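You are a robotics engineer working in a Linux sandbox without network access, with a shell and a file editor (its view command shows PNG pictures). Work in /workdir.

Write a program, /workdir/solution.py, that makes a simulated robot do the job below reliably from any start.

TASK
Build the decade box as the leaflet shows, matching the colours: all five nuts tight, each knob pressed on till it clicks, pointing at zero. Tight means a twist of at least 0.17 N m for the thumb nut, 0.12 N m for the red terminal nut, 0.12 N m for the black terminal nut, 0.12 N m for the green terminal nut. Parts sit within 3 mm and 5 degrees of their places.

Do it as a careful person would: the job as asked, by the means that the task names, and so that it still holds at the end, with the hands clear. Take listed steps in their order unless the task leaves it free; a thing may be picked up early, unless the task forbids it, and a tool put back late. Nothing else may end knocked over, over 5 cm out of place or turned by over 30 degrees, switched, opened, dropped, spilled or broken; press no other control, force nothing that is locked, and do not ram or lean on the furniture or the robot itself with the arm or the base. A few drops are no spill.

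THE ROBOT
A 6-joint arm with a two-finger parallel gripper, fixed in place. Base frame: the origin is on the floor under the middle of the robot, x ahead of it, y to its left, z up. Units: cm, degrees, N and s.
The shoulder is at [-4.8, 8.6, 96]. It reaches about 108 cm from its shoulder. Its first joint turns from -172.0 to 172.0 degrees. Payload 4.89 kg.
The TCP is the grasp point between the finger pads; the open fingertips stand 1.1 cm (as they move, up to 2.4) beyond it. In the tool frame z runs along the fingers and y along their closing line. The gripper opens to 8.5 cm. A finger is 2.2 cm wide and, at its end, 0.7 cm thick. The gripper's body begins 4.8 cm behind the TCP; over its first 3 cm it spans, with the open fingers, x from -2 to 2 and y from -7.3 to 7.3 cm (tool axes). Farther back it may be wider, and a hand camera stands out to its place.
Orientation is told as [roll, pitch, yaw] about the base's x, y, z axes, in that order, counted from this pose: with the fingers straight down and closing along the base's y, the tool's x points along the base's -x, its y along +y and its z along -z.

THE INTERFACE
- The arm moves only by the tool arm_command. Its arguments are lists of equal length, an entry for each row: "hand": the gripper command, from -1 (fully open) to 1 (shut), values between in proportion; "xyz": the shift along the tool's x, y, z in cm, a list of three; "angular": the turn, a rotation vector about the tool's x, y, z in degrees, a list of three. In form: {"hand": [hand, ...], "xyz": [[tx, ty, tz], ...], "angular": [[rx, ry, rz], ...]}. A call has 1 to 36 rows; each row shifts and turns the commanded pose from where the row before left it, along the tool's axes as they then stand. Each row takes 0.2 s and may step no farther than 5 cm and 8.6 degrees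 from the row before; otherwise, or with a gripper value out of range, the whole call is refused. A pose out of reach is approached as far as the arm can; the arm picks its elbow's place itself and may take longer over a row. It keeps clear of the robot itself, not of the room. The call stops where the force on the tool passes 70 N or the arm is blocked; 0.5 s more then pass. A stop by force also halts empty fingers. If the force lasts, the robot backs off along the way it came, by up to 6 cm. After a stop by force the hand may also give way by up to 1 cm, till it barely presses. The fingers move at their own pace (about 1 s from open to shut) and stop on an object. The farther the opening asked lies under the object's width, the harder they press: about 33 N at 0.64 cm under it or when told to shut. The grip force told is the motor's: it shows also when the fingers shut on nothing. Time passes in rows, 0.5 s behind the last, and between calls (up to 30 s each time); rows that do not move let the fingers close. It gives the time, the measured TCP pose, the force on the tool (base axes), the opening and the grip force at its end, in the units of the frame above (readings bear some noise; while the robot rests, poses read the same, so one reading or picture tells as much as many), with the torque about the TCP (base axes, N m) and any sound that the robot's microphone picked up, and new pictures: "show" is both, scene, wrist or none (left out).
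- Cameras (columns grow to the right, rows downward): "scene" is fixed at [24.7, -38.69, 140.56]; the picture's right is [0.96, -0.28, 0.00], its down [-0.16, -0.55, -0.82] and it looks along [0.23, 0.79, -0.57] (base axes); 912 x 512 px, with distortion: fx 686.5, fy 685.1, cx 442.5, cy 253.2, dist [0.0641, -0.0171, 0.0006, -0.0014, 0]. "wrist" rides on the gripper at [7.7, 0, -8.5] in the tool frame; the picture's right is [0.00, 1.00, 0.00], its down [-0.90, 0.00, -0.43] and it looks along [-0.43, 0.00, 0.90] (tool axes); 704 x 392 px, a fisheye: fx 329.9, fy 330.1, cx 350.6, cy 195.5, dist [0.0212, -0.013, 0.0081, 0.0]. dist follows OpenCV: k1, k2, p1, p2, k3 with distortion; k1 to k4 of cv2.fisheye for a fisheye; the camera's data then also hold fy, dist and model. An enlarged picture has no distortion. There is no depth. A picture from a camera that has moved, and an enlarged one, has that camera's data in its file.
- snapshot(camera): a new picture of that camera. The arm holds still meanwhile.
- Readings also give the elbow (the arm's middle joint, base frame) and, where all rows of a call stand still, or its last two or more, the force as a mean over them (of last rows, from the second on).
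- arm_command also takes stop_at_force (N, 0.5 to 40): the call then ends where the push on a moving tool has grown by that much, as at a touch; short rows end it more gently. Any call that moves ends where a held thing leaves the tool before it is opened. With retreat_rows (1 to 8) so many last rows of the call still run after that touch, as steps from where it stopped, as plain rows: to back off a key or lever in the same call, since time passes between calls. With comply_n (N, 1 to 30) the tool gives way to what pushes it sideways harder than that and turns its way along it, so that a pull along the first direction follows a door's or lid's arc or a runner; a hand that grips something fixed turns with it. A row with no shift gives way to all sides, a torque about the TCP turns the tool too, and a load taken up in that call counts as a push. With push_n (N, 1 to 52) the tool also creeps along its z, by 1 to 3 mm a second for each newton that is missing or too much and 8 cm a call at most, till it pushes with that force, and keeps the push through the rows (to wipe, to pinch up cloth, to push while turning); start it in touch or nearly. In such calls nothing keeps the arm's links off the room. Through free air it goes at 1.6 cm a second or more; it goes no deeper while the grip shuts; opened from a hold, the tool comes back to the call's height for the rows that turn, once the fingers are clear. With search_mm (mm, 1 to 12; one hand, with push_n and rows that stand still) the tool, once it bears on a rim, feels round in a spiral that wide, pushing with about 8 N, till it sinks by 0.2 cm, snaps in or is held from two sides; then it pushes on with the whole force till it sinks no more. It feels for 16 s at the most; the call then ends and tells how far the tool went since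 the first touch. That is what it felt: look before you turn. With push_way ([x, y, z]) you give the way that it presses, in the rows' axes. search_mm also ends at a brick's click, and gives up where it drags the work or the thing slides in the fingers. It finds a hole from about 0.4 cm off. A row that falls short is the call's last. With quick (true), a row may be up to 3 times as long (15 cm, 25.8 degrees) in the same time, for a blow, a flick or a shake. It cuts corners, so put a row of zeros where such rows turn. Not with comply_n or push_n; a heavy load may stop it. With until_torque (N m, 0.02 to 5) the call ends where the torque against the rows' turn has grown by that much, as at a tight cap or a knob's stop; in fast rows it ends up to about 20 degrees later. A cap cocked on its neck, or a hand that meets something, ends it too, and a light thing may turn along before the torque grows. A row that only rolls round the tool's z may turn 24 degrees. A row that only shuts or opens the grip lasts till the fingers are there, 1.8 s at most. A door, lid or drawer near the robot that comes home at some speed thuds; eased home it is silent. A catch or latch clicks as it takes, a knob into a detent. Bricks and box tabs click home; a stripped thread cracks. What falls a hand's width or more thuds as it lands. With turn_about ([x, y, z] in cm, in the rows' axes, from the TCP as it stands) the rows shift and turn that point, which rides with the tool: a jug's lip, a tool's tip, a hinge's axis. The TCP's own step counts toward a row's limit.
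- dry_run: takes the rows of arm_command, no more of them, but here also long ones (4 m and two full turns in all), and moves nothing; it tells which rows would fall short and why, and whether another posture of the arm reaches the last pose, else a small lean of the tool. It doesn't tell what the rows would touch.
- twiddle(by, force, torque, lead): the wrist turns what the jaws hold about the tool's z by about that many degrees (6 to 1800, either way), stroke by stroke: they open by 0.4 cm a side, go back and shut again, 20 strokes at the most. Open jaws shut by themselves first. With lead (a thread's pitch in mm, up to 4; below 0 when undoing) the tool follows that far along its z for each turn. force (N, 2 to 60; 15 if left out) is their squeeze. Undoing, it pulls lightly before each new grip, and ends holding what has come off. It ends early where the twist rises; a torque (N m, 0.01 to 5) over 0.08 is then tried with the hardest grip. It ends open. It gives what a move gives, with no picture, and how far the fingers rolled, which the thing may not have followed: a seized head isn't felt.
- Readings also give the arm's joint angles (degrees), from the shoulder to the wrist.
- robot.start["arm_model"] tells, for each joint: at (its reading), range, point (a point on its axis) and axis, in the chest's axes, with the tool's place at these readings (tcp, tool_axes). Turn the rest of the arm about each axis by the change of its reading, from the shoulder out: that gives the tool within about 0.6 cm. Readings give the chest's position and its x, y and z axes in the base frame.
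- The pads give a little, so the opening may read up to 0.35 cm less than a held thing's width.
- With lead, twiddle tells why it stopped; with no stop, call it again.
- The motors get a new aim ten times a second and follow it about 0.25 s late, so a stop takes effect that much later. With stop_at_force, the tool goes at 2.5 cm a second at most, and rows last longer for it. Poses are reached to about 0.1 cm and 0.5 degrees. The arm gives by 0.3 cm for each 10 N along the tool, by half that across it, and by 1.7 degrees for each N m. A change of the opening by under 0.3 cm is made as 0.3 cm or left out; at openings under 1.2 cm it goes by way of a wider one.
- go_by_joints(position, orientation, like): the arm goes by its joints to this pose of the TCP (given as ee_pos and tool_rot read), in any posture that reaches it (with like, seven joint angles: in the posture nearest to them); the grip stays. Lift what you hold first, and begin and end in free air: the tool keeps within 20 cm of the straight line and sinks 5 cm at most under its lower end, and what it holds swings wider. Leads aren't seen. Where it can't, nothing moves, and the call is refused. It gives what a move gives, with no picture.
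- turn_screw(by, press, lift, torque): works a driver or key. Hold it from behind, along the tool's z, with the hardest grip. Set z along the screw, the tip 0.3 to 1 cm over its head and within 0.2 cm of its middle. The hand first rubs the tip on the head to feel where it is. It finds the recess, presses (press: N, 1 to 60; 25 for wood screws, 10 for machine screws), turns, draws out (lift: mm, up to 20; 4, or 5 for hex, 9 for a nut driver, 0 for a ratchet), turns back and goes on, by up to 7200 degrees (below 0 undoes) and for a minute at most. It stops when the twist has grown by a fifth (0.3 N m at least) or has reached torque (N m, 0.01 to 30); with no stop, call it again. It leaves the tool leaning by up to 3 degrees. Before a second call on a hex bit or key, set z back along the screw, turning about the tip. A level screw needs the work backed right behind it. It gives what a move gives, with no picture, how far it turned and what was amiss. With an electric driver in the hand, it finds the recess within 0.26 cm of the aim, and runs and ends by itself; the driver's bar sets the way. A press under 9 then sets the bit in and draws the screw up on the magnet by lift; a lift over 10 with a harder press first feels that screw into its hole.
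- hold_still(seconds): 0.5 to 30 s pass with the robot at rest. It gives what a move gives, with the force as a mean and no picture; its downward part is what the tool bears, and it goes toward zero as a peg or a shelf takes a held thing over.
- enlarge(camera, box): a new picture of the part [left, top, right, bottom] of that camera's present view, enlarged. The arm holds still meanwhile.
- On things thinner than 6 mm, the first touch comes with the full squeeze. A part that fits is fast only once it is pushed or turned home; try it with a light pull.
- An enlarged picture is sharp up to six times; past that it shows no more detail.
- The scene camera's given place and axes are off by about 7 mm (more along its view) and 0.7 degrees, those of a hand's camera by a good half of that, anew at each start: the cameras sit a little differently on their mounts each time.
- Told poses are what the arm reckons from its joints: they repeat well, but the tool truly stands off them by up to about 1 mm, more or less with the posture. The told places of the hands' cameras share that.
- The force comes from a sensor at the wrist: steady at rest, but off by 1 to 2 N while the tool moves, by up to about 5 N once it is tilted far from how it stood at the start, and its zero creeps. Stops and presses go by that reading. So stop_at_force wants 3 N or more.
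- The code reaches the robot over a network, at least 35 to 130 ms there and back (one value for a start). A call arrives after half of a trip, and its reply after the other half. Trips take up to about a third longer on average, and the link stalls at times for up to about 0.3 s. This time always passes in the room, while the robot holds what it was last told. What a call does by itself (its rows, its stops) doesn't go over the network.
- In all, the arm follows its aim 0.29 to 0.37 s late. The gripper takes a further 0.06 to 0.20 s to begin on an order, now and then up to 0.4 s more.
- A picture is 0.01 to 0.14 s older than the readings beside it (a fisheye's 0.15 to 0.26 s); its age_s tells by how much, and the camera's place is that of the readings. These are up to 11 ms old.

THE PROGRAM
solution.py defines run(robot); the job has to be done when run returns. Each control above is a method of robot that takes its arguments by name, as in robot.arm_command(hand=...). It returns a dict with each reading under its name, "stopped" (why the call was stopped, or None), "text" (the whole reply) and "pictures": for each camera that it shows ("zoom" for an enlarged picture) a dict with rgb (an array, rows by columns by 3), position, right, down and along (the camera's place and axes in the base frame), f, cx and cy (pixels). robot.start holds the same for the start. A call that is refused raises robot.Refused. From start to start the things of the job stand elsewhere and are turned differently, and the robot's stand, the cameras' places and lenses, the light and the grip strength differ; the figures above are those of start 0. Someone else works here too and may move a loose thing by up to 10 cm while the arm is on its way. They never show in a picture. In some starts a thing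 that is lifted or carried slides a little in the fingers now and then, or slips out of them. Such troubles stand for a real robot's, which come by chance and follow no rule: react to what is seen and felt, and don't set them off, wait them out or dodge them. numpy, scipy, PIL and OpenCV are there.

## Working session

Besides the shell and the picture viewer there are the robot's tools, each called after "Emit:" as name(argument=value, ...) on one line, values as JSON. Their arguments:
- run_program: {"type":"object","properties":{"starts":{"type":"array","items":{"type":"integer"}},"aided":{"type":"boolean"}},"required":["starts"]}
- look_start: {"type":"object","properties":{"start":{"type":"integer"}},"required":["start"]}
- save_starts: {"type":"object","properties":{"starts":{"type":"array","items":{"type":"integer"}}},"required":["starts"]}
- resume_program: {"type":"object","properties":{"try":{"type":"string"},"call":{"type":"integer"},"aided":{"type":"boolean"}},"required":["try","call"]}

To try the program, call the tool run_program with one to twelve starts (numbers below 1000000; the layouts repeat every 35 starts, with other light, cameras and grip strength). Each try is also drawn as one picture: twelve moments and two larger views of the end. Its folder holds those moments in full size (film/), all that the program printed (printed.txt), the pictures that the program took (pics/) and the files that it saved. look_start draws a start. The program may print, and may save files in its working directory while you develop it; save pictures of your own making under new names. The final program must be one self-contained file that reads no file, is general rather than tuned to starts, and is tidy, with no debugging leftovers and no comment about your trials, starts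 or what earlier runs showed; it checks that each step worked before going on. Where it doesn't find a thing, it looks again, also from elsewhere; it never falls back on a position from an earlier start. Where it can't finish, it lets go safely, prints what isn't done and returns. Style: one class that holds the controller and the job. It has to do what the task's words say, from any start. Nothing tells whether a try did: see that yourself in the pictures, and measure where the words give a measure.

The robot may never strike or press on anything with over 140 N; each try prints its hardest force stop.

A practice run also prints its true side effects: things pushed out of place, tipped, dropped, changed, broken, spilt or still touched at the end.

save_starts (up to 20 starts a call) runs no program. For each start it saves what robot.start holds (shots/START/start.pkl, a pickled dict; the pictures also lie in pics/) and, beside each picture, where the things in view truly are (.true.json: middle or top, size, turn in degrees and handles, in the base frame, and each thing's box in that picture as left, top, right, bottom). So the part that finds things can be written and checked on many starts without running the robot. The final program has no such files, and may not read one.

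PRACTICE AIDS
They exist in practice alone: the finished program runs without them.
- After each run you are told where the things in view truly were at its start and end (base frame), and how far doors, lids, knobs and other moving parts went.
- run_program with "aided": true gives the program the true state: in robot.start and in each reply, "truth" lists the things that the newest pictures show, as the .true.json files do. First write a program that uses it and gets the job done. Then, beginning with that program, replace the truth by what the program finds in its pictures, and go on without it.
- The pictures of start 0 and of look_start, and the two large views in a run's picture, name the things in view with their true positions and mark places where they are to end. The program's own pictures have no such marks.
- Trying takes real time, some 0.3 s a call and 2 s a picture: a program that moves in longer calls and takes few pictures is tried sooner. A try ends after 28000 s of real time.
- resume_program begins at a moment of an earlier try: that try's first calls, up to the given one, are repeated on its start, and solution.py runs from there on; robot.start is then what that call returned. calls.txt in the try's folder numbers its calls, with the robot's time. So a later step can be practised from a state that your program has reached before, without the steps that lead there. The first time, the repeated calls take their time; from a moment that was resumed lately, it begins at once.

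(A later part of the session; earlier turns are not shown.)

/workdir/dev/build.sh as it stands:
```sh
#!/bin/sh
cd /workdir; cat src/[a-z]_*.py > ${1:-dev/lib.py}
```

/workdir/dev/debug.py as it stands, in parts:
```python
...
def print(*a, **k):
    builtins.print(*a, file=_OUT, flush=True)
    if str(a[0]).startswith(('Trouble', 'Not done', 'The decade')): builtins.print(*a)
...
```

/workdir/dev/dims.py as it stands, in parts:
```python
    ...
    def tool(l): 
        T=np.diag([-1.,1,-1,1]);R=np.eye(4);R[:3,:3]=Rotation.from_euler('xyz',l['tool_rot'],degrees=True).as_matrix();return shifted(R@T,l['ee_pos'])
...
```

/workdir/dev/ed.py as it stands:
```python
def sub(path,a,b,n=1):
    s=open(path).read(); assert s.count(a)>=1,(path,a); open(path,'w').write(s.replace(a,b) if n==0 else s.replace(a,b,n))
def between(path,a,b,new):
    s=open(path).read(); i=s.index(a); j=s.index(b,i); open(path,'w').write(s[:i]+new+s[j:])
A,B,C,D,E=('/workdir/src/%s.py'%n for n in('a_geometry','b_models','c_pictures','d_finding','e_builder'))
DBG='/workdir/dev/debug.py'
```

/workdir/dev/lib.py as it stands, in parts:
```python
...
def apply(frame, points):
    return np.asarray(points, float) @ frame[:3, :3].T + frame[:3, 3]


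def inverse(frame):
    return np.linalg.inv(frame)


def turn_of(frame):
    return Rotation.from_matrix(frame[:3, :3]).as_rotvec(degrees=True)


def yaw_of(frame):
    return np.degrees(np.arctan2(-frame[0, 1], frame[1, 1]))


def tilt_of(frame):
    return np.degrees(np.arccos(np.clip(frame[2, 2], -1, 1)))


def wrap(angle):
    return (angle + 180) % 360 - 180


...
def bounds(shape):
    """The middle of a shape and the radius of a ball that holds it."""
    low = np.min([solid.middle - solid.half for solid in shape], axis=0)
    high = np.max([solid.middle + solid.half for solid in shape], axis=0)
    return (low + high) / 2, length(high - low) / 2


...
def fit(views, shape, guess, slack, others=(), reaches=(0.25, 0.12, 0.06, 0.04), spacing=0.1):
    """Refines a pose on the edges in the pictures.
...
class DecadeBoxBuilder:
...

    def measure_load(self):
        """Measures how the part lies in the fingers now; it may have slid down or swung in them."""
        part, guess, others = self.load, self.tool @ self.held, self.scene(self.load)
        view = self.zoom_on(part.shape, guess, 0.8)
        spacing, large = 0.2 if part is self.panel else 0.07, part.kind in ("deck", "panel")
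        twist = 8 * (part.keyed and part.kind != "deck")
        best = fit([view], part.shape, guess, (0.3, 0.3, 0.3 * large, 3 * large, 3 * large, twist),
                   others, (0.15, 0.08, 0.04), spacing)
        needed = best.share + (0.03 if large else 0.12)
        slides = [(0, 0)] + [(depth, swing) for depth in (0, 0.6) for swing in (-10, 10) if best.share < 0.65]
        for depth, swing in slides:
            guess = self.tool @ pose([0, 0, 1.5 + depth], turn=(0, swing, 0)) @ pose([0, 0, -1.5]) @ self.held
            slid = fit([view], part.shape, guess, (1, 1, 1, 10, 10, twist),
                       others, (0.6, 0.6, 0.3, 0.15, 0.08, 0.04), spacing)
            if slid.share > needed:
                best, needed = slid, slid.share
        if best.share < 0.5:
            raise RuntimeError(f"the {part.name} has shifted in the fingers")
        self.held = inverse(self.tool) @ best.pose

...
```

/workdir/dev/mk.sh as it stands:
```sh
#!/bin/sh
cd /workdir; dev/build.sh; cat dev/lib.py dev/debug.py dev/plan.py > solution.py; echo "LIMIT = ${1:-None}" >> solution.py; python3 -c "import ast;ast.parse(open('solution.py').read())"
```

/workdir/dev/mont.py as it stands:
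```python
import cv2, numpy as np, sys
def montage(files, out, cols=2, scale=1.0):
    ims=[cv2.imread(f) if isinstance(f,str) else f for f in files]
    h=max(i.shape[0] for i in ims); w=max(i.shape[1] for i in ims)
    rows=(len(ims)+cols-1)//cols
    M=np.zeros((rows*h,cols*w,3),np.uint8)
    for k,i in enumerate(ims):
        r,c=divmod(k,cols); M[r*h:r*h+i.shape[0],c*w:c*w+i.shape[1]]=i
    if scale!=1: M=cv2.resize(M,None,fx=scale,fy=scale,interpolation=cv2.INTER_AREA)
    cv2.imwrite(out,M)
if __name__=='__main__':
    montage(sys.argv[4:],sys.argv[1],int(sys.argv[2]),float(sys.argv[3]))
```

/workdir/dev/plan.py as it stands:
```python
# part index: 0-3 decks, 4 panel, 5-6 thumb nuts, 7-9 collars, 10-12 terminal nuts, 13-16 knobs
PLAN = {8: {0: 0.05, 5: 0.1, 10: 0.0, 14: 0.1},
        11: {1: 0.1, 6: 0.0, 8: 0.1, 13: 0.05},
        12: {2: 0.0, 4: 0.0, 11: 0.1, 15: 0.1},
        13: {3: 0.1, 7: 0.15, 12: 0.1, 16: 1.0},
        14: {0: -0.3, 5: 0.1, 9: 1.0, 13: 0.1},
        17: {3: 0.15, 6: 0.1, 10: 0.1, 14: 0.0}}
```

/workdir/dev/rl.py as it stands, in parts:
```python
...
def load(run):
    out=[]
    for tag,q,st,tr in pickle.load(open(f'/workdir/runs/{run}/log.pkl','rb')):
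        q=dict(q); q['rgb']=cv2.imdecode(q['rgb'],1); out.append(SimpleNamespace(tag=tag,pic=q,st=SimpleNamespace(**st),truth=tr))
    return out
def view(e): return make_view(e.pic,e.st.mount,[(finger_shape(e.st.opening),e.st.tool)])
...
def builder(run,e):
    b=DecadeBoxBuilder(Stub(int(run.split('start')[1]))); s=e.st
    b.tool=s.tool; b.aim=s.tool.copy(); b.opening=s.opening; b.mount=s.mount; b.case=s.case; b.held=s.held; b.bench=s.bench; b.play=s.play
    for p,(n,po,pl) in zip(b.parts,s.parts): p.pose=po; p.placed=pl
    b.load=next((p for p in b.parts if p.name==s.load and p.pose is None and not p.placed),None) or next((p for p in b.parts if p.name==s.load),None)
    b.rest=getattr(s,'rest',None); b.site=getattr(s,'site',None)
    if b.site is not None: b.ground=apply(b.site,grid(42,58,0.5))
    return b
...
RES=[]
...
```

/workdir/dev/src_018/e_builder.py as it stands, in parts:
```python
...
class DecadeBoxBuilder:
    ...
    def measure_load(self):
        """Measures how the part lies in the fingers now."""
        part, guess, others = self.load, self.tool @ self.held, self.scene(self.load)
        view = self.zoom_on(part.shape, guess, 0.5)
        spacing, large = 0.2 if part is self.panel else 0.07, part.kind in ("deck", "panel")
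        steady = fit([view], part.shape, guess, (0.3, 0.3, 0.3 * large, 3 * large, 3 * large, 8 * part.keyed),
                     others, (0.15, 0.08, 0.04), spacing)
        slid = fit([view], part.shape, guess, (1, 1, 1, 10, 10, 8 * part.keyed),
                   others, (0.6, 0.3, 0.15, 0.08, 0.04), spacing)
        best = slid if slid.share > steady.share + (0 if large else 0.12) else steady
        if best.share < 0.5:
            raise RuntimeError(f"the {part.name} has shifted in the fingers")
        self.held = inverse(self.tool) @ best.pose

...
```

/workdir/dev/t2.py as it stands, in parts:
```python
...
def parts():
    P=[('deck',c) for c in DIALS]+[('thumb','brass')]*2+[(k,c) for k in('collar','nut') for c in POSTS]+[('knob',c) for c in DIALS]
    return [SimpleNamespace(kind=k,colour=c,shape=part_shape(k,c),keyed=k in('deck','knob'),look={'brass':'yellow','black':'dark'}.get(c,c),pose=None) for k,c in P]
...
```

```bash
cd /workdir/dev && cat > _a.py <<'EOF'
from rl import *
for run in sys.argv[1:]:
    L=load(run); out=[]
    for i,e in enumerate(L):
        if e.tag!='measure_load' or not any(k in e.st.load for k in ('deck','panel')): continue
        b=builder(run,e); b.zoom_on=lambda *a: view(e); h=b.held.copy(); del RES[:]
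        if b.rest is None: b.rest=L[0].st.parts[4][1] if L[0].st.parts[4][1] is not None else np.eye(4)
        try: b.measure_load(); ok=''
        except RuntimeError as x: ok='FAIL'
        d=inverse(h)@b.held; T=b.tool@b.held; c=apply(T,bounds(b.load.shape)[0])
        t=[t for t in e.truth or [] if all(n in t['name'] for n in b.load.name.replace('white','').split())]
        out.append('%d %s %s d%s r%s sh %s %s'%(i,b.load.name[:8],ok,d[:3,3].round(2),turn_of(d).round(1),'/'.join('%.2f'%r.share for r in RES),'err %s yaw %.1f tilt %.0f/%s'%((c-t[0]['centre']).round(2),wrap(yaw_of(T)-t[0]['yaw']),tilt_of(T),t[0]['tilt']) if t else ''))
    print(run,*out,sep='\n  ')
EOF
(OMP_NUM_THREADS=1 python3 _a.py 018_start2 018_start10 018_start1 & OMP_NUM_THREADS=1 python3 _a.py 018_start0 018_start7 018_start16 > /tmp/o; wait; cat /tmp/o) 2>&1 | cut -c1-200
```

```text
018_start2
  14 red deck  d[ 0.02 -0.12 -0.14] r[-0.7 -0.  -0. ] sh 0.71/0.71 err [ 0.01 -0.13 -0.19] yaw -0.2 tilt 1/0
  20 yellow d  d[ 0.01  0.01 -0.04] r[-0.5 -0.5  0. ] sh 0.57/0.59/0.60/0.59/0.60/0.60 err [ 0.18 -0.21 -0.05] yaw -5.3 tilt 1/0
  26 green de  d[-0.06 -0.07 -0.04] r[-1.3 -0.4  0. ] sh 0.77/0.79 err [ 0.17 -0.23 -0.05] yaw 0.5 tilt 2/0
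  28 green de  d[-0.02  0.01  0.01] r[0.2 0.3 0. ] sh 0.68/0.69 err [ 0.16 -0.21 -0.06] yaw -5.1 tilt 0/2
  34 blue dec  d[-0.03  0.   -0.1 ] r[-1.   0.4 -0. ] sh 0.78/0.77 err [ 0.01 -0.13 -0.21] yaw -0.3 tilt 1/1
  39 white pa  d[ 0.04  0.14 -0.85] r[-0.7  0.7  0.2] sh 0.21/0.37/0.52/0.82/0.47/0.85 err [ 0.08 -0.21 -0.14] yaw -0.4 tilt 1/1
  48 white pa  d[ 0.07  0.06 -0.14] r[-0.5  0.4 -0.1] sh 0.80/0.79 err [ 0.03 -0.13 -0.11] yaw -0.7 tilt 1/0
018_start10
018_start1
  14 red deck  d[ 0.    0.08 -0.04] r[0.6 0.2 0. ] sh 0.83/0.83 err [ 0.02 -0.04 -0.1 ] yaw -0.5 tilt 1/0
  20 yellow d  d[-0.01  0.06 -0.05] r[ 0.5 -0.3 -0. ] sh 0.84/0.84 err [-0.01 -0.01 -0.12] yaw -0.7 tilt 1/0
  28 green de  d[ 0.04 -0.02 -0.04] r[-0.4 -0.6  0. ] sh 0.82/0.82 err [-0.1  -0.01 -0.05] yaw -0.5 tilt 1/0
  34 blue dec  d[0.08 0.09 0.  ] r[ 0.4 -0.5 -0. ] sh 0.85/0.85 err [-0.06  0.05 -0.01] yaw -0.9 tilt 1/0
  39 white pa  d[-0.07  0.1  -0.07] r[-0.1 -0.8 -0.6] sh 0.92/0.94 err [ 0.12 -0.07  0.06] yaw -0.3 tilt 1/1
018_start0
  24 red deck  d[ 0.01  0.05 -0.07] r[ 0.7 -0.3 -0. ] sh 0.83/0.84 err [-0.02 -0.03  0.01] yaw 0.1 tilt 1/0
  30 yellow d  d[-0.03  0.03 -0.06] r[ 0.8  0.3 -0. ] sh 0.84/0.84 err [-0.02  0.   -0.05] yaw 0.4 tilt 1/0
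  36 green de  d[ 0.03  0.03 -0.01] r[ 0.7 -0.7 -0. ] sh 0.81/0.81 err [0.03 0.1  0.04] yaw -0.7 tilt 1/0
  42 blue dec  d[ 0.01 -0.02 -0.07] r[ 0.8  0.3 -0. ] sh 0.83/0.83 err [-0.02  0.02  0.04] yaw -0.0 tilt 1/0
  47 white pa  d[-0.05 -0.04 -0.09] r[ 0.  -0.6  0.1] sh 0.96/0.95 err [ 0.02 -0.    0.05] yaw -0.5 tilt 1/1
018_start7
  14 red deck  d[0.01 0.05 0.01] r[ 1.   0.3 -0. ] sh 0.80/0.80 err [-0.1   0.03 -0.02] yaw 0.0 tilt 1/0
  20 yellow d  d[-0.06  0.04 -0.03] r[0.7 0.7 0. ] sh 0.82/0.82 err [-0.08 -0.03  0.02] yaw -0.4 tilt 1/0
  33 green de  d[-0.01  0.08 -0.04] r[ 0.8  0.2 -0. ] sh 0.79/0.79 err [-0.04 -0.06 -0.09] yaw -0.2 tilt 1/0
  39 blue dec  d[-0.04  0.04 -0.01] r[ 0.8  0.3 -0. ] sh 0.84/0.84 err [-0.02  0.02 -0.05] yaw 0.4 tilt 1/0
  44 white pa  d[-0.   -0.01 -0.11] r[ 0.  -0.6 -0.1] sh 0.97/0.94 err [-0.11 -0.04  0.01] yaw 0.0 tilt 1/1
018_start16
  34 red deck  d[-0.01  0.01 -0.09] r[ 0.6 -0.1  0. ] sh 0.81/0.81 err [-0.09  0.01  0.14] yaw 0.1 tilt 1/0
  40 yellow d  d[-0.03  0.03 -0.07] r[0.7 0.4 0. ] sh 0.83/0.83 err [-0.08 -0.06  0.11] yaw 0.2 tilt 1/0
  46 green de  d[-0.   -0.07 -0.03] r[-0.7  0.5  0. ] sh 0.78/0.77 err [-0.13 -0.03  0.1 ] yaw 0.3 tilt 1/0
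  52 blue dec  d[ 0.    0.06 -0.09] r[0.8 0.4 0. ] sh 0.83/0.83 err [-0.03 -0.08  0.09] yaw 0.2 tilt 1/0
  57 white pa  d[ 0.    0.06 -0.09] r[-0.1 -0.8 -0.3] sh 0.85/0.85 err [-0.03 -0.03  0.18] yaw 0.1 tilt 1/0
```

```bash
cd /workdir && grep -n -A32 "^install yellow deck" runs/018_start2/debug.txt | cut -c1-220 | head -50
```

```text
49:install yellow deck t 78.4 #34
50-  pick yellow deck t 78.4 #34
51-    grasp [46.076 51.827 78.768] yaw 40 lean 0 crowd 0.00 stretch 54.6 roll 0 0.3s
52-      fit measure_loose 17 [ 0.029 -0.053  0.   ] [ 0.    0.   -3.02] share 0.65 357
53-      fit measure_loose 17 [ 0.013 -0.059  0.   ] [ 0.    0.   -2.75] share 0.65 355
54-      fit measure_loose 17 [-0.003 -0.061  0.   ] [ 0.    0.   17.04] share 0.85 358
55-      fit measure_loose 17 [-0.019 -0.059  0.   ] [0.   0.   2.17] share 0.85 357
56-      fit measure_loose 17 [-0.033 -0.052  0.   ] [  0.     0.   -12.82] share 0.85 357
57-      fit measure_loose 17 [-0.045 -0.039  0.   ] [0.   0.   6.43] share 0.65 358
58-      fit measure_loose 17 [-0.054 -0.03   0.   ] [ 0.    0.   -1.73] share 0.65 359
59-      fit measure_loose 17 [-0.059 -0.014  0.   ] [ 0.    0.   -3.76] share 0.66 354
60-      fit measure_loose 17 [-0.06   0.003  0.   ] [ 0.  0. 17.] share 0.86 355
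61-      fit measure_loose 17 [-0.058  0.019  0.   ] [0.   0.   2.02] share 0.86 354
62-      fit measure_loose 17 [-0.051  0.033  0.   ] [  0.     0.   -12.93] share 0.86 354
63-      fit measure_loose 17 [-0.041  0.044  0.   ] [0.   0.   4.96] share 0.67 351
64-      fit measure_loose 17 [-0.029  0.054  0.   ] [ 0.    0.   -1.57] share 0.67 362
65-      fit measure_loose 17 [-0.015  0.059  0.   ] [ 0.    0.   -3.74] share 0.64 363
66-      fit measure_loose 17 [0.005 0.058 0.   ] [ 0.    0.   16.79] share 0.87 366
67-      fit measure_loose 17 [0.019 0.06  0.   ] [0.   0.   2.47] share 0.95 360
68-      fit measure_loose 17 [0.034 0.053 0.   ] [  0.     0.   -12.41] share 0.94 360
69-      fit measure_loose 17 [0.044 0.041 0.   ] [ 0.    0.   -0.46] share 0.64 369
70-      fit measure_loose 17 [0.054 0.028 0.   ] [ 0.    0.   -2.05] share 0.67 356
71-      fit measure_loose 17 [0.058 0.012 0.   ] [ 0.    0.   -3.12] share 0.66 353
72-      fit measure_loose 17 [ 0.06  -0.004  0.   ] [ 0.    0.   17.19] share 0.84 359
73-      fit measure_loose 17 [ 0.058 -0.019  0.   ] [0.   0.   2.19] share 0.84 358
74-      fit measure_loose 17 [ 0.051 -0.033  0.   ] [  0.     0.   -12.67] share 0.85 358
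75-      fit measure_loose 17 [ 0.039 -0.045  0.   ] [0.  0.  0.3] share 0.56 413
76-      fit measure_loose 17 [ 0. -0.  0.] [0.   0.   0.33] share 0.94 360
77-      TRUE yellow switch deck [45.9, 51.7, 76.7] -12.0 0 [74.0, 79.3]
78-    grasp [46.01  51.98  78.768] yaw 40 lean 0 crowd 0.00 stretch 54.7 roll 1 0.5s
79-      fit measure_loose 18 [0.07  0.049 0.   ] [ 0.    0.   -0.14] share 0.89 254
80-      TRUE yellow switch deck [45.9, 51.7, 76.7] -12.0 0 [74.0, 79.3]
81-    held [-0.011 -0.     4.831] w 2.16 g 39.5
```

```bash
cd /workdir && sed -n 82,112p runs/018_start2/debug.txt | cut -c1-220; cd dev; cat > _a.py <<'EOF'
from rl import *
L=load('018_start2')
for i in (17,18,19,20):
    e=L[i]; P=e.st.parts[1][1]; print(i,e.tag,'tool yaw %.1f'%yaw_of(e.st.tool),None if P is None else (P[:3,3],yaw_of(P)), e.st.load and yaw_of(e.st.tool@e.st.held),[(t['centre'],t['yaw']) for t in e.truth if 'yellow sw' in t['name']])
EOF
python3 _a.py
```

```text
  lower_onto yellow deck t 92.3 #41
      fit measure_case 19 [0.005 0.038 0.   ] [ 0.    0.   -0.06] share 0.66 886
      fit measure_load 20 [ 0.049  0.149 -0.13 ] [ 0.69 -0.45  4.81] share 0.75 244
      fit measure_load 20 [ 0.05   0.15  -0.133] [ 0.68 -0.44  4.81] share 0.75 244
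      TRUE yellow switch deck [66.1, 35.8, 84.7] 107.0 0 [82.0, 87.4]
      think [66.182 35.643 84.548] yaw 106.5 tilt 0.6
    settled [ 0.018 -0.017 -0.046] [-0.    0.14  0.32] t 101.2
    #47 arm_command t 103.8 [67.82, 34.64, 79.49] [0.3, 0.6, 149.5] F [-0.1, -0.2, 0.7] Tz 0.0 w 2.13 g 40.0   stopped in row 10: the force on the tool changed by as much as was asked
    foot [-0.015 -0.003  0.575]
      fit measure_case 21 [-0.032  0.006  0.   ] [0. 0. 0.] share 0.58 691
      fit confirm 22 [-0.014 -0.066 -0.02 ] [0.   0.   1.71] share 0.86 183
      TRUE yellow switch deck [68.0, 34.9, 77.4] 103.0 0 [74.7, 80.0]
install green deck t 106.8 #51
  pick green deck t 106.8 #51
    grasp [59.591 20.542 78.768] yaw -20 lean 0 crowd 0.00 stretch 46.3 roll 27 0.2s
      fit measure_loose 23 [ 0.017 -0.034  0.   ] [  0.     0.   -14.23] share 0.94 365
      fit measure_loose 23 [ 0.005 -0.039  0.   ] [0.   0.   3.26] share 0.63 397
      fit measure_loose 23 [-0.005 -0.039  0.   ] [ 0.    0.   -0.05] share 0.71 354
      fit measure_loose 23 [-0.015 -0.036  0.   ] [ 0.    0.   -5.62] share 0.69 350
      fit measure_loose 23 [-0.023 -0.032  0.   ] [ 0.    0.   15.31] share 0.85 355
      fit measure_loose 23 [-0.031 -0.025  0.   ] [0.   0.   0.35] share 0.85 355
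      fit measure_loose 23 [-0.036 -0.016  0.   ] [  0.    0.  -14.6] share 0.85 356
      fit measure_loose 23 [-0.039 -0.005  0.   ] [0.   0.   4.22] share 0.64 388
      fit measure_loose 23 [-0.041  0.005  0.   ] [ 0.    0.   -2.08] share 0.67 357
      fit measure_loose 23 [-0.038  0.015  0.   ] [ 0.    0.   -3.62] share 0.70 355
      fit measure_loose 23 [-0.032  0.023  0.   ] [ 0.    0.   15.34] share 0.85 358
      fit measure_loose 23 [-0.025  0.031  0.   ] [0.   0.   0.33] share 0.85 358
      fit measure_loose 23 [-0.016  0.036  0.   ] [  0.     0.   -14.59] share 0.85 359
      fit measure_loose 23 [-0.005  0.039  0.   ] [0.   0.   5.07] share 0.68 356
      fit measure_loose 23 [0.005 0.04  0.   ] [ 0.    0.   -1.53] share 0.67 358
      fit measure_loose 23 [0.015 0.036 0.   ] [ 0.    0.   -5.65] share 0.69 351
17 measure_loose tool yaw 39.9 (array([46.076, 51.827, 73.95 ]), np.float64(-11.867011863370275)) None [([45.9, 51.7, 76.7], -12.0)]
18 measure_loose tool yaw 39.9 (array([46.01, 51.98, 73.95]), np.float64(-12.20062388983918)) None [([45.9, 51.7, 76.7], -12.0)]
19 measure_case tool yaw 153.9 None 101.66300899668146 [([66.1, 35.8, 84.7], 107.0)]
20 measure_load tool yaw 153.9 None 101.66300899668146 [([66.1, 35.8, 84.7], 107.0)]
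```

```bash
cd /workdir && sed -n 126,165p runs/018_start2/debug.txt | cut -c1-200; grep -h "fit measure_load" runs/018_start*/debug.txt | awk '{print}' | wc -l; for f in runs/018_start*/debug.txt runs/017*/debug.txt; do grep -A6 "lower_onto .* deck" $f | grep -m40 "fit measure_load" | awk -F'[][]' 'NR%2==1{n=split($4,a," "); printf "%s ", a[3]}'; echo; done
```

```text
    held [-0.015  0.     4.85 ] w 2.21 g 40.0
  lower_onto green deck t 121.3 #58
      fit measure_case 25 [0.016 0.053 0.   ] [ 0.    0.   -0.01] share 0.67 858
      fit measure_load 26 [-0.01  -0.042 -0.052] [-0.91 -1.31 -5.56] share 0.75 225
      fit measure_load 26 [-0.008 -0.042 -0.054] [-0.95 -1.33 -5.6 ] share 0.75 226
      TRUE green switch deck [65.1, 40.2, 84.8] 101.0 0 [82.2, 87.5]
      think [65.262 39.939 84.735] yaw 95.9 tilt 1.7
    settled [-0.     0.044  0.018] [-0.17  0.06  0.21] t 135.7
    #67 arm_command t 137.2 [66.67, 39.26, 80.02] [1.8, 0.2, 161.9] F [-0.8, -0.3, 0.9] Tz 0.01 w 2.21 g 39.7   stopped in row 4: the force on the tool changed by as much as was asked
    settled [-0.024 -0.008  0.017] [-0.17  0.06  0.21] t 142.3
    #71 arm_command t 144.2 [66.87, 39.2, 79.91] [1.8, 0.2, 161.8] F [0.1, 0.0, 1.1] Tz -0.03 w 2.21 g 40.0   stopped in row 6: the force on the tool changed by as much as was asked
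    settled [0.052 0.021 0.007] [ 0.26 -0.2  -0.39] t 151.1
    #76 arm_command t 152.7 [66.62, 39.35, 80.03] [1.8, -0.3, 161.3] F [0.1, -0.6, 0.7] Tz 0.0 w 2.21 g 40.3   stopped in row 5: the force on the tool changed by as much as was asked
    settled [-0.022 -0.029 -0.006] [-0.17  0.06 -0.29] t 156.1
    #79 arm_command t 157.8 [66.67, 39.14, 80.0] [1.8, 0.1, 161.4] F [-0.1, 0.3, 0.6] Tz 0.0 w 2.21 g 39.8   stopped in row 5: the force on the tool changed by as much as was asked
    settled [-0.028  0.027  0.011] [-0.17  0.06  0.21] t 161.2
    #82 arm_command t 162.8 [66.74, 39.33, 80.01] [1.8, 0.2, 161.9] F [0.1, 0.0, 0.7] Tz 0.01 w 2.21 g 40.1   stopped in row 5: the force on the tool changed by as much as was asked
      fit measure_case 27 [-0.009 -0.023  0.   ] [ 0.    0.   -0.12] share 0.64 868
      fit measure_load 28 [-0.042  0.142 -0.066] [1.31 0.97 4.81] share 0.77 246
      fit measure_load 28 [-0.043  0.143 -0.067] [1.32 0.98 4.81] share 0.76 246
      TRUE green switch deck [65.0, 40.0, 84.8] 107.0 2 [82.1, 87.6]
      think [65.068 39.813 84.656] yaw 106.7 tilt 1.7
    settled [-0.023  0.073 -0.023] [0.17 0.23 0.05] t 174.4
    #91 arm_command t 177.1 [66.75, 39.2, 79.53] [0.6, 0.6, 156.8] F [-0.3, 0.0, 1.0] Tz 0.01 w 2.21 g 39.8   stopped in row 10: the force on the tool changed by as much as was asked
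    foot [-0.027  0.054  0.607]
      fit measure_case 29 [ 0.013 -0.002  0.   ] [0.   0.   0.09] share 0.61 770
      fit confirm 30 [-0.035 -0.025  0.001] [0.  0.  0.1] share 0.81 166
      TRUE green switch deck [67.0, 39.4, 77.4] 102.0 0 [74.7, 80.0]
install blue deck t 180.1 #95
  pick blue deck t 180.1 #95
    grasp [57.603 51.19  78.768] yaw 170 lean 0 crowd 0.00 stretch 61.8 roll -136 0.4s
      fit measure_loose 31 [0.037 0.022 0.   ] [ 0.    0.   14.31] share 0.91 354
      fit measure_loose 31 [0.041 0.012 0.   ] [ 0.    0.   -0.69] share 0.92 353
      fit measure_loose 31 [0.043 0.001 0.   ] [  0.     0.   -15.67] share 0.92 354
      fit measure_loose 31 [ 0.043 -0.011  0.   ] [0.   0.   5.44] share 0.69 358
      fit measure_loose 31 [ 0.04  -0.022  0.   ] [0.   0.   2.74] share 0.64 388
      fit measure_loose 31 [ 0.032 -0.03   0.   ] [ 0.    0.   -3.94] share 0.59 412
      fit measure_loose 31 [ 0.022 -0.037  0.   ] [ 0.    0.   14.37] share 0.87 351
      fit measure_loose 31 [ 0.011 -0.041  0.   ] [ 0.    0.   -0.61] share 0.88 351
      fit measure_loose 31 [-0.    -0.043  0.   ] [  0.     0.   -15.62] share 0.88 351
366
-0.24 0.13 0.21 -0.2 
-0.05 -0.02 -0.65 0.36 

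-0.03 -0.16 -0.55 0.11 
0.02 0.1 0.69 -0.2 
-0.26 0.21 -0.93 0.12 
0.01 4.81 -5.56 -0.33 
0.05 -0.55 3.9 0.05 -0.52 
-0.16 0.3 0.85 0.61 
-0.28 0.24 0.02 -0.64 
-0.1 0.03 0.25 0.39 
-0.14 0.13 0.1 0. 
grep: runs/017*/debug.txt: No such file or directory
```

```bash
cd /workdir/dev && cat > _e.py <<'EOF'
from ed import *
sub(E,'''        twist = 8 * (part.keyed and part.kind != "deck")
        best = fit([view], part.shape, guess, (0.3, 0.3, 0.3 * large, 3 * large, 3 * large, twist),
                   others, (0.15, 0.08, 0.04), spacing)
''','''        twist = 8 * (part.keyed and part.kind != "deck")
        best = fit([view], part.shape, guess, (0.3, 0.3, 0.3 * large, 3 * large, 3 * large, twist),
                   others, (0.15, 0.08, 0.04), spacing)
''')
sub(E,'''            slid = fit([view], part.shape, guess, (1, 1, 1, 10, 10, twist),''','''            slid = fit([view], part.shape, guess, (1, 1, 1, 10, 10, 8 * part.keyed),''')
EOF
python3 _e.py; ./build.sh; cat > _a.py <<'EOF'
from rl import *
for run in sys.argv[1:]:
    L=load(run); out=[]
    for i,e in enumerate(L):
        if e.tag!='measure_load' or not any(k in e.st.load for k in ('deck',)): continue
        b=builder(run,e); b.zoom_on=lambda *a: view(e); h=b.held.copy(); del RES[:]
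        if b.rest is None: b.rest=L[0].st.parts[4][1] if L[0].st.parts[4][1] is not None else np.eye(4)
        try: b.measure_load(); ok=''
        except RuntimeError as x: ok='FAIL'
        d=inverse(h)@b.held; T=b.tool@b.held; c=apply(T,bounds(b.load.shape)[0])
        t=[t for t in e.truth or [] if all(n in t['name'] for n in b.load.name.replace('white','').split())]
        out.append('%d %s %s r%s sh %s %s'%(i,b.load.name[:8],ok,turn_of(d).round(1),'/'.join('%.2f(%.0f)'%(r.share,yaw_of(inverse(b.tool@h)@r.pose)) for r in RES),'yaw %.1f'%(wrap(yaw_of(T)-t[0]['yaw'])) if t else ''))
    print(run,*out,sep='\n  ')
EOF
(OMP_NUM_THREADS=1 python3 _a.py 018_start2 018_start15 018_start5 & OMP_NUM_THREADS=1 python3 _a.py 018_start3 018_start4 018_start19 > /tmp/o; wait; cat /tmp/o) 2>&1 | cut -c1-200
```

```text
018_start2
  14 red deck  r[-0.7 -0.  -0. ] sh 0.71(-0)/0.71(0) yaw -0.2
  20 yellow d  r[ 0.7 -0.4  4.8] sh 0.57(-0)/0.75(5)/0.74(5)/0.74(5)/0.75(5)/0.75(5) yaw -0.5
  26 green de  r[-1.3 -0.4  0. ] sh 0.77(-0)/0.75(-6) yaw 0.5
  28 green de  r[1.3 1.  4.8] sh 0.68(-0)/0.76(5) yaw -0.3
  34 blue dec  r[-1.   0.4 -0. ] sh 0.78(0)/0.78(-0) yaw -0.3
018_start15
  14 red deck  r[-0.5 -0.4  0. ] sh 0.82(-0)/0.83(-0) yaw 0.2
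  28 yellow d  r[-0.5  0.3 -0. ] sh 0.83(0)/0.83(-0) yaw -0.5
  34 green de  r[ 0.5 -0.4  0. ] sh 0.78(0)/0.76(-0) yaw 0.3
  42 blue dec  r[ 0.5 -0.7  0. ] sh 0.84(0)/0.84(0) yaw -0.3
018_start5
  16 red deck  r[ 0.8 -0.1 -0. ] sh 0.80(0)/0.81(-0) yaw 0.4
  22 yellow d  r[ 0.6 -0.3  0. ] sh 0.84(0)/0.84(0) yaw -0.5
  30 green de  r[ 0.5 -0.4  0. ] sh 0.80(0)/0.80(0) yaw -0.3
  36 blue dec  r[-0.6 -0.3  0. ] sh 0.84(-0)/0.84(-1) yaw 0.8
018_start3
  21 red deck  r[-0.9  0.   0. ] sh 0.85(0)/0.85(0) yaw -0.4
  27 yellow d  r[-0.9 -0.3  0. ] sh 0.86(-0)/0.85(-1) yaw -0.2
  35 green de  r[ 0.7 -0.7 -0. ] sh 0.81(0)/0.81(3) yaw 0.3
  37 green de  r[-0.   0.7  0. ] sh 0.78(0)/0.78(-1) yaw 4.6
  47 green de  r[ 0.5 -0.5 -0. ] sh 0.77(0)/0.77(0) yaw 0.4
  53 blue dec  r[-0.6 -0.3 -0. ] sh 0.84(-0)/0.84(-1) yaw 0.2
018_start4
  16 red deck  r[ 0.8 -0.2 -0. ] sh 0.82(0)/0.81(-0) yaw 0.7
  22 yellow d  r[0.7 0.2 0. ] sh 0.85(-0)/0.85(0) yaw -0.3
  30 green de  r[-0.1  0.  -0. ] sh 0.83(0)/0.83(1) yaw -0.0
  36 blue dec  r[ 0.8  0.3 -0. ] sh 0.85(-0)/0.86(1) yaw 0.2
018_start19
  14 red deck  r[ 0.6 -0.3  0. ] sh 0.76(0)/0.75(-0) yaw -0.0
  22 yellow d  r[ 0.7 -0.5  0. ] sh 0.85(0)/0.84(0) yaw -0.7
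  30 green de  r[ 0.4 -0.4  0. ] sh 0.77(0)/0.75(-1) yaw 0.0
  36 blue dec  r[ 0.7  0.3 -0. ] sh 0.78(-0)/0.79(0) yaw -0.0
```

```bash
cd /workdir && dev/mk.sh && rm -rf dev/src_020 && cp -r src dev/src_020
```

```text
(no output)
```

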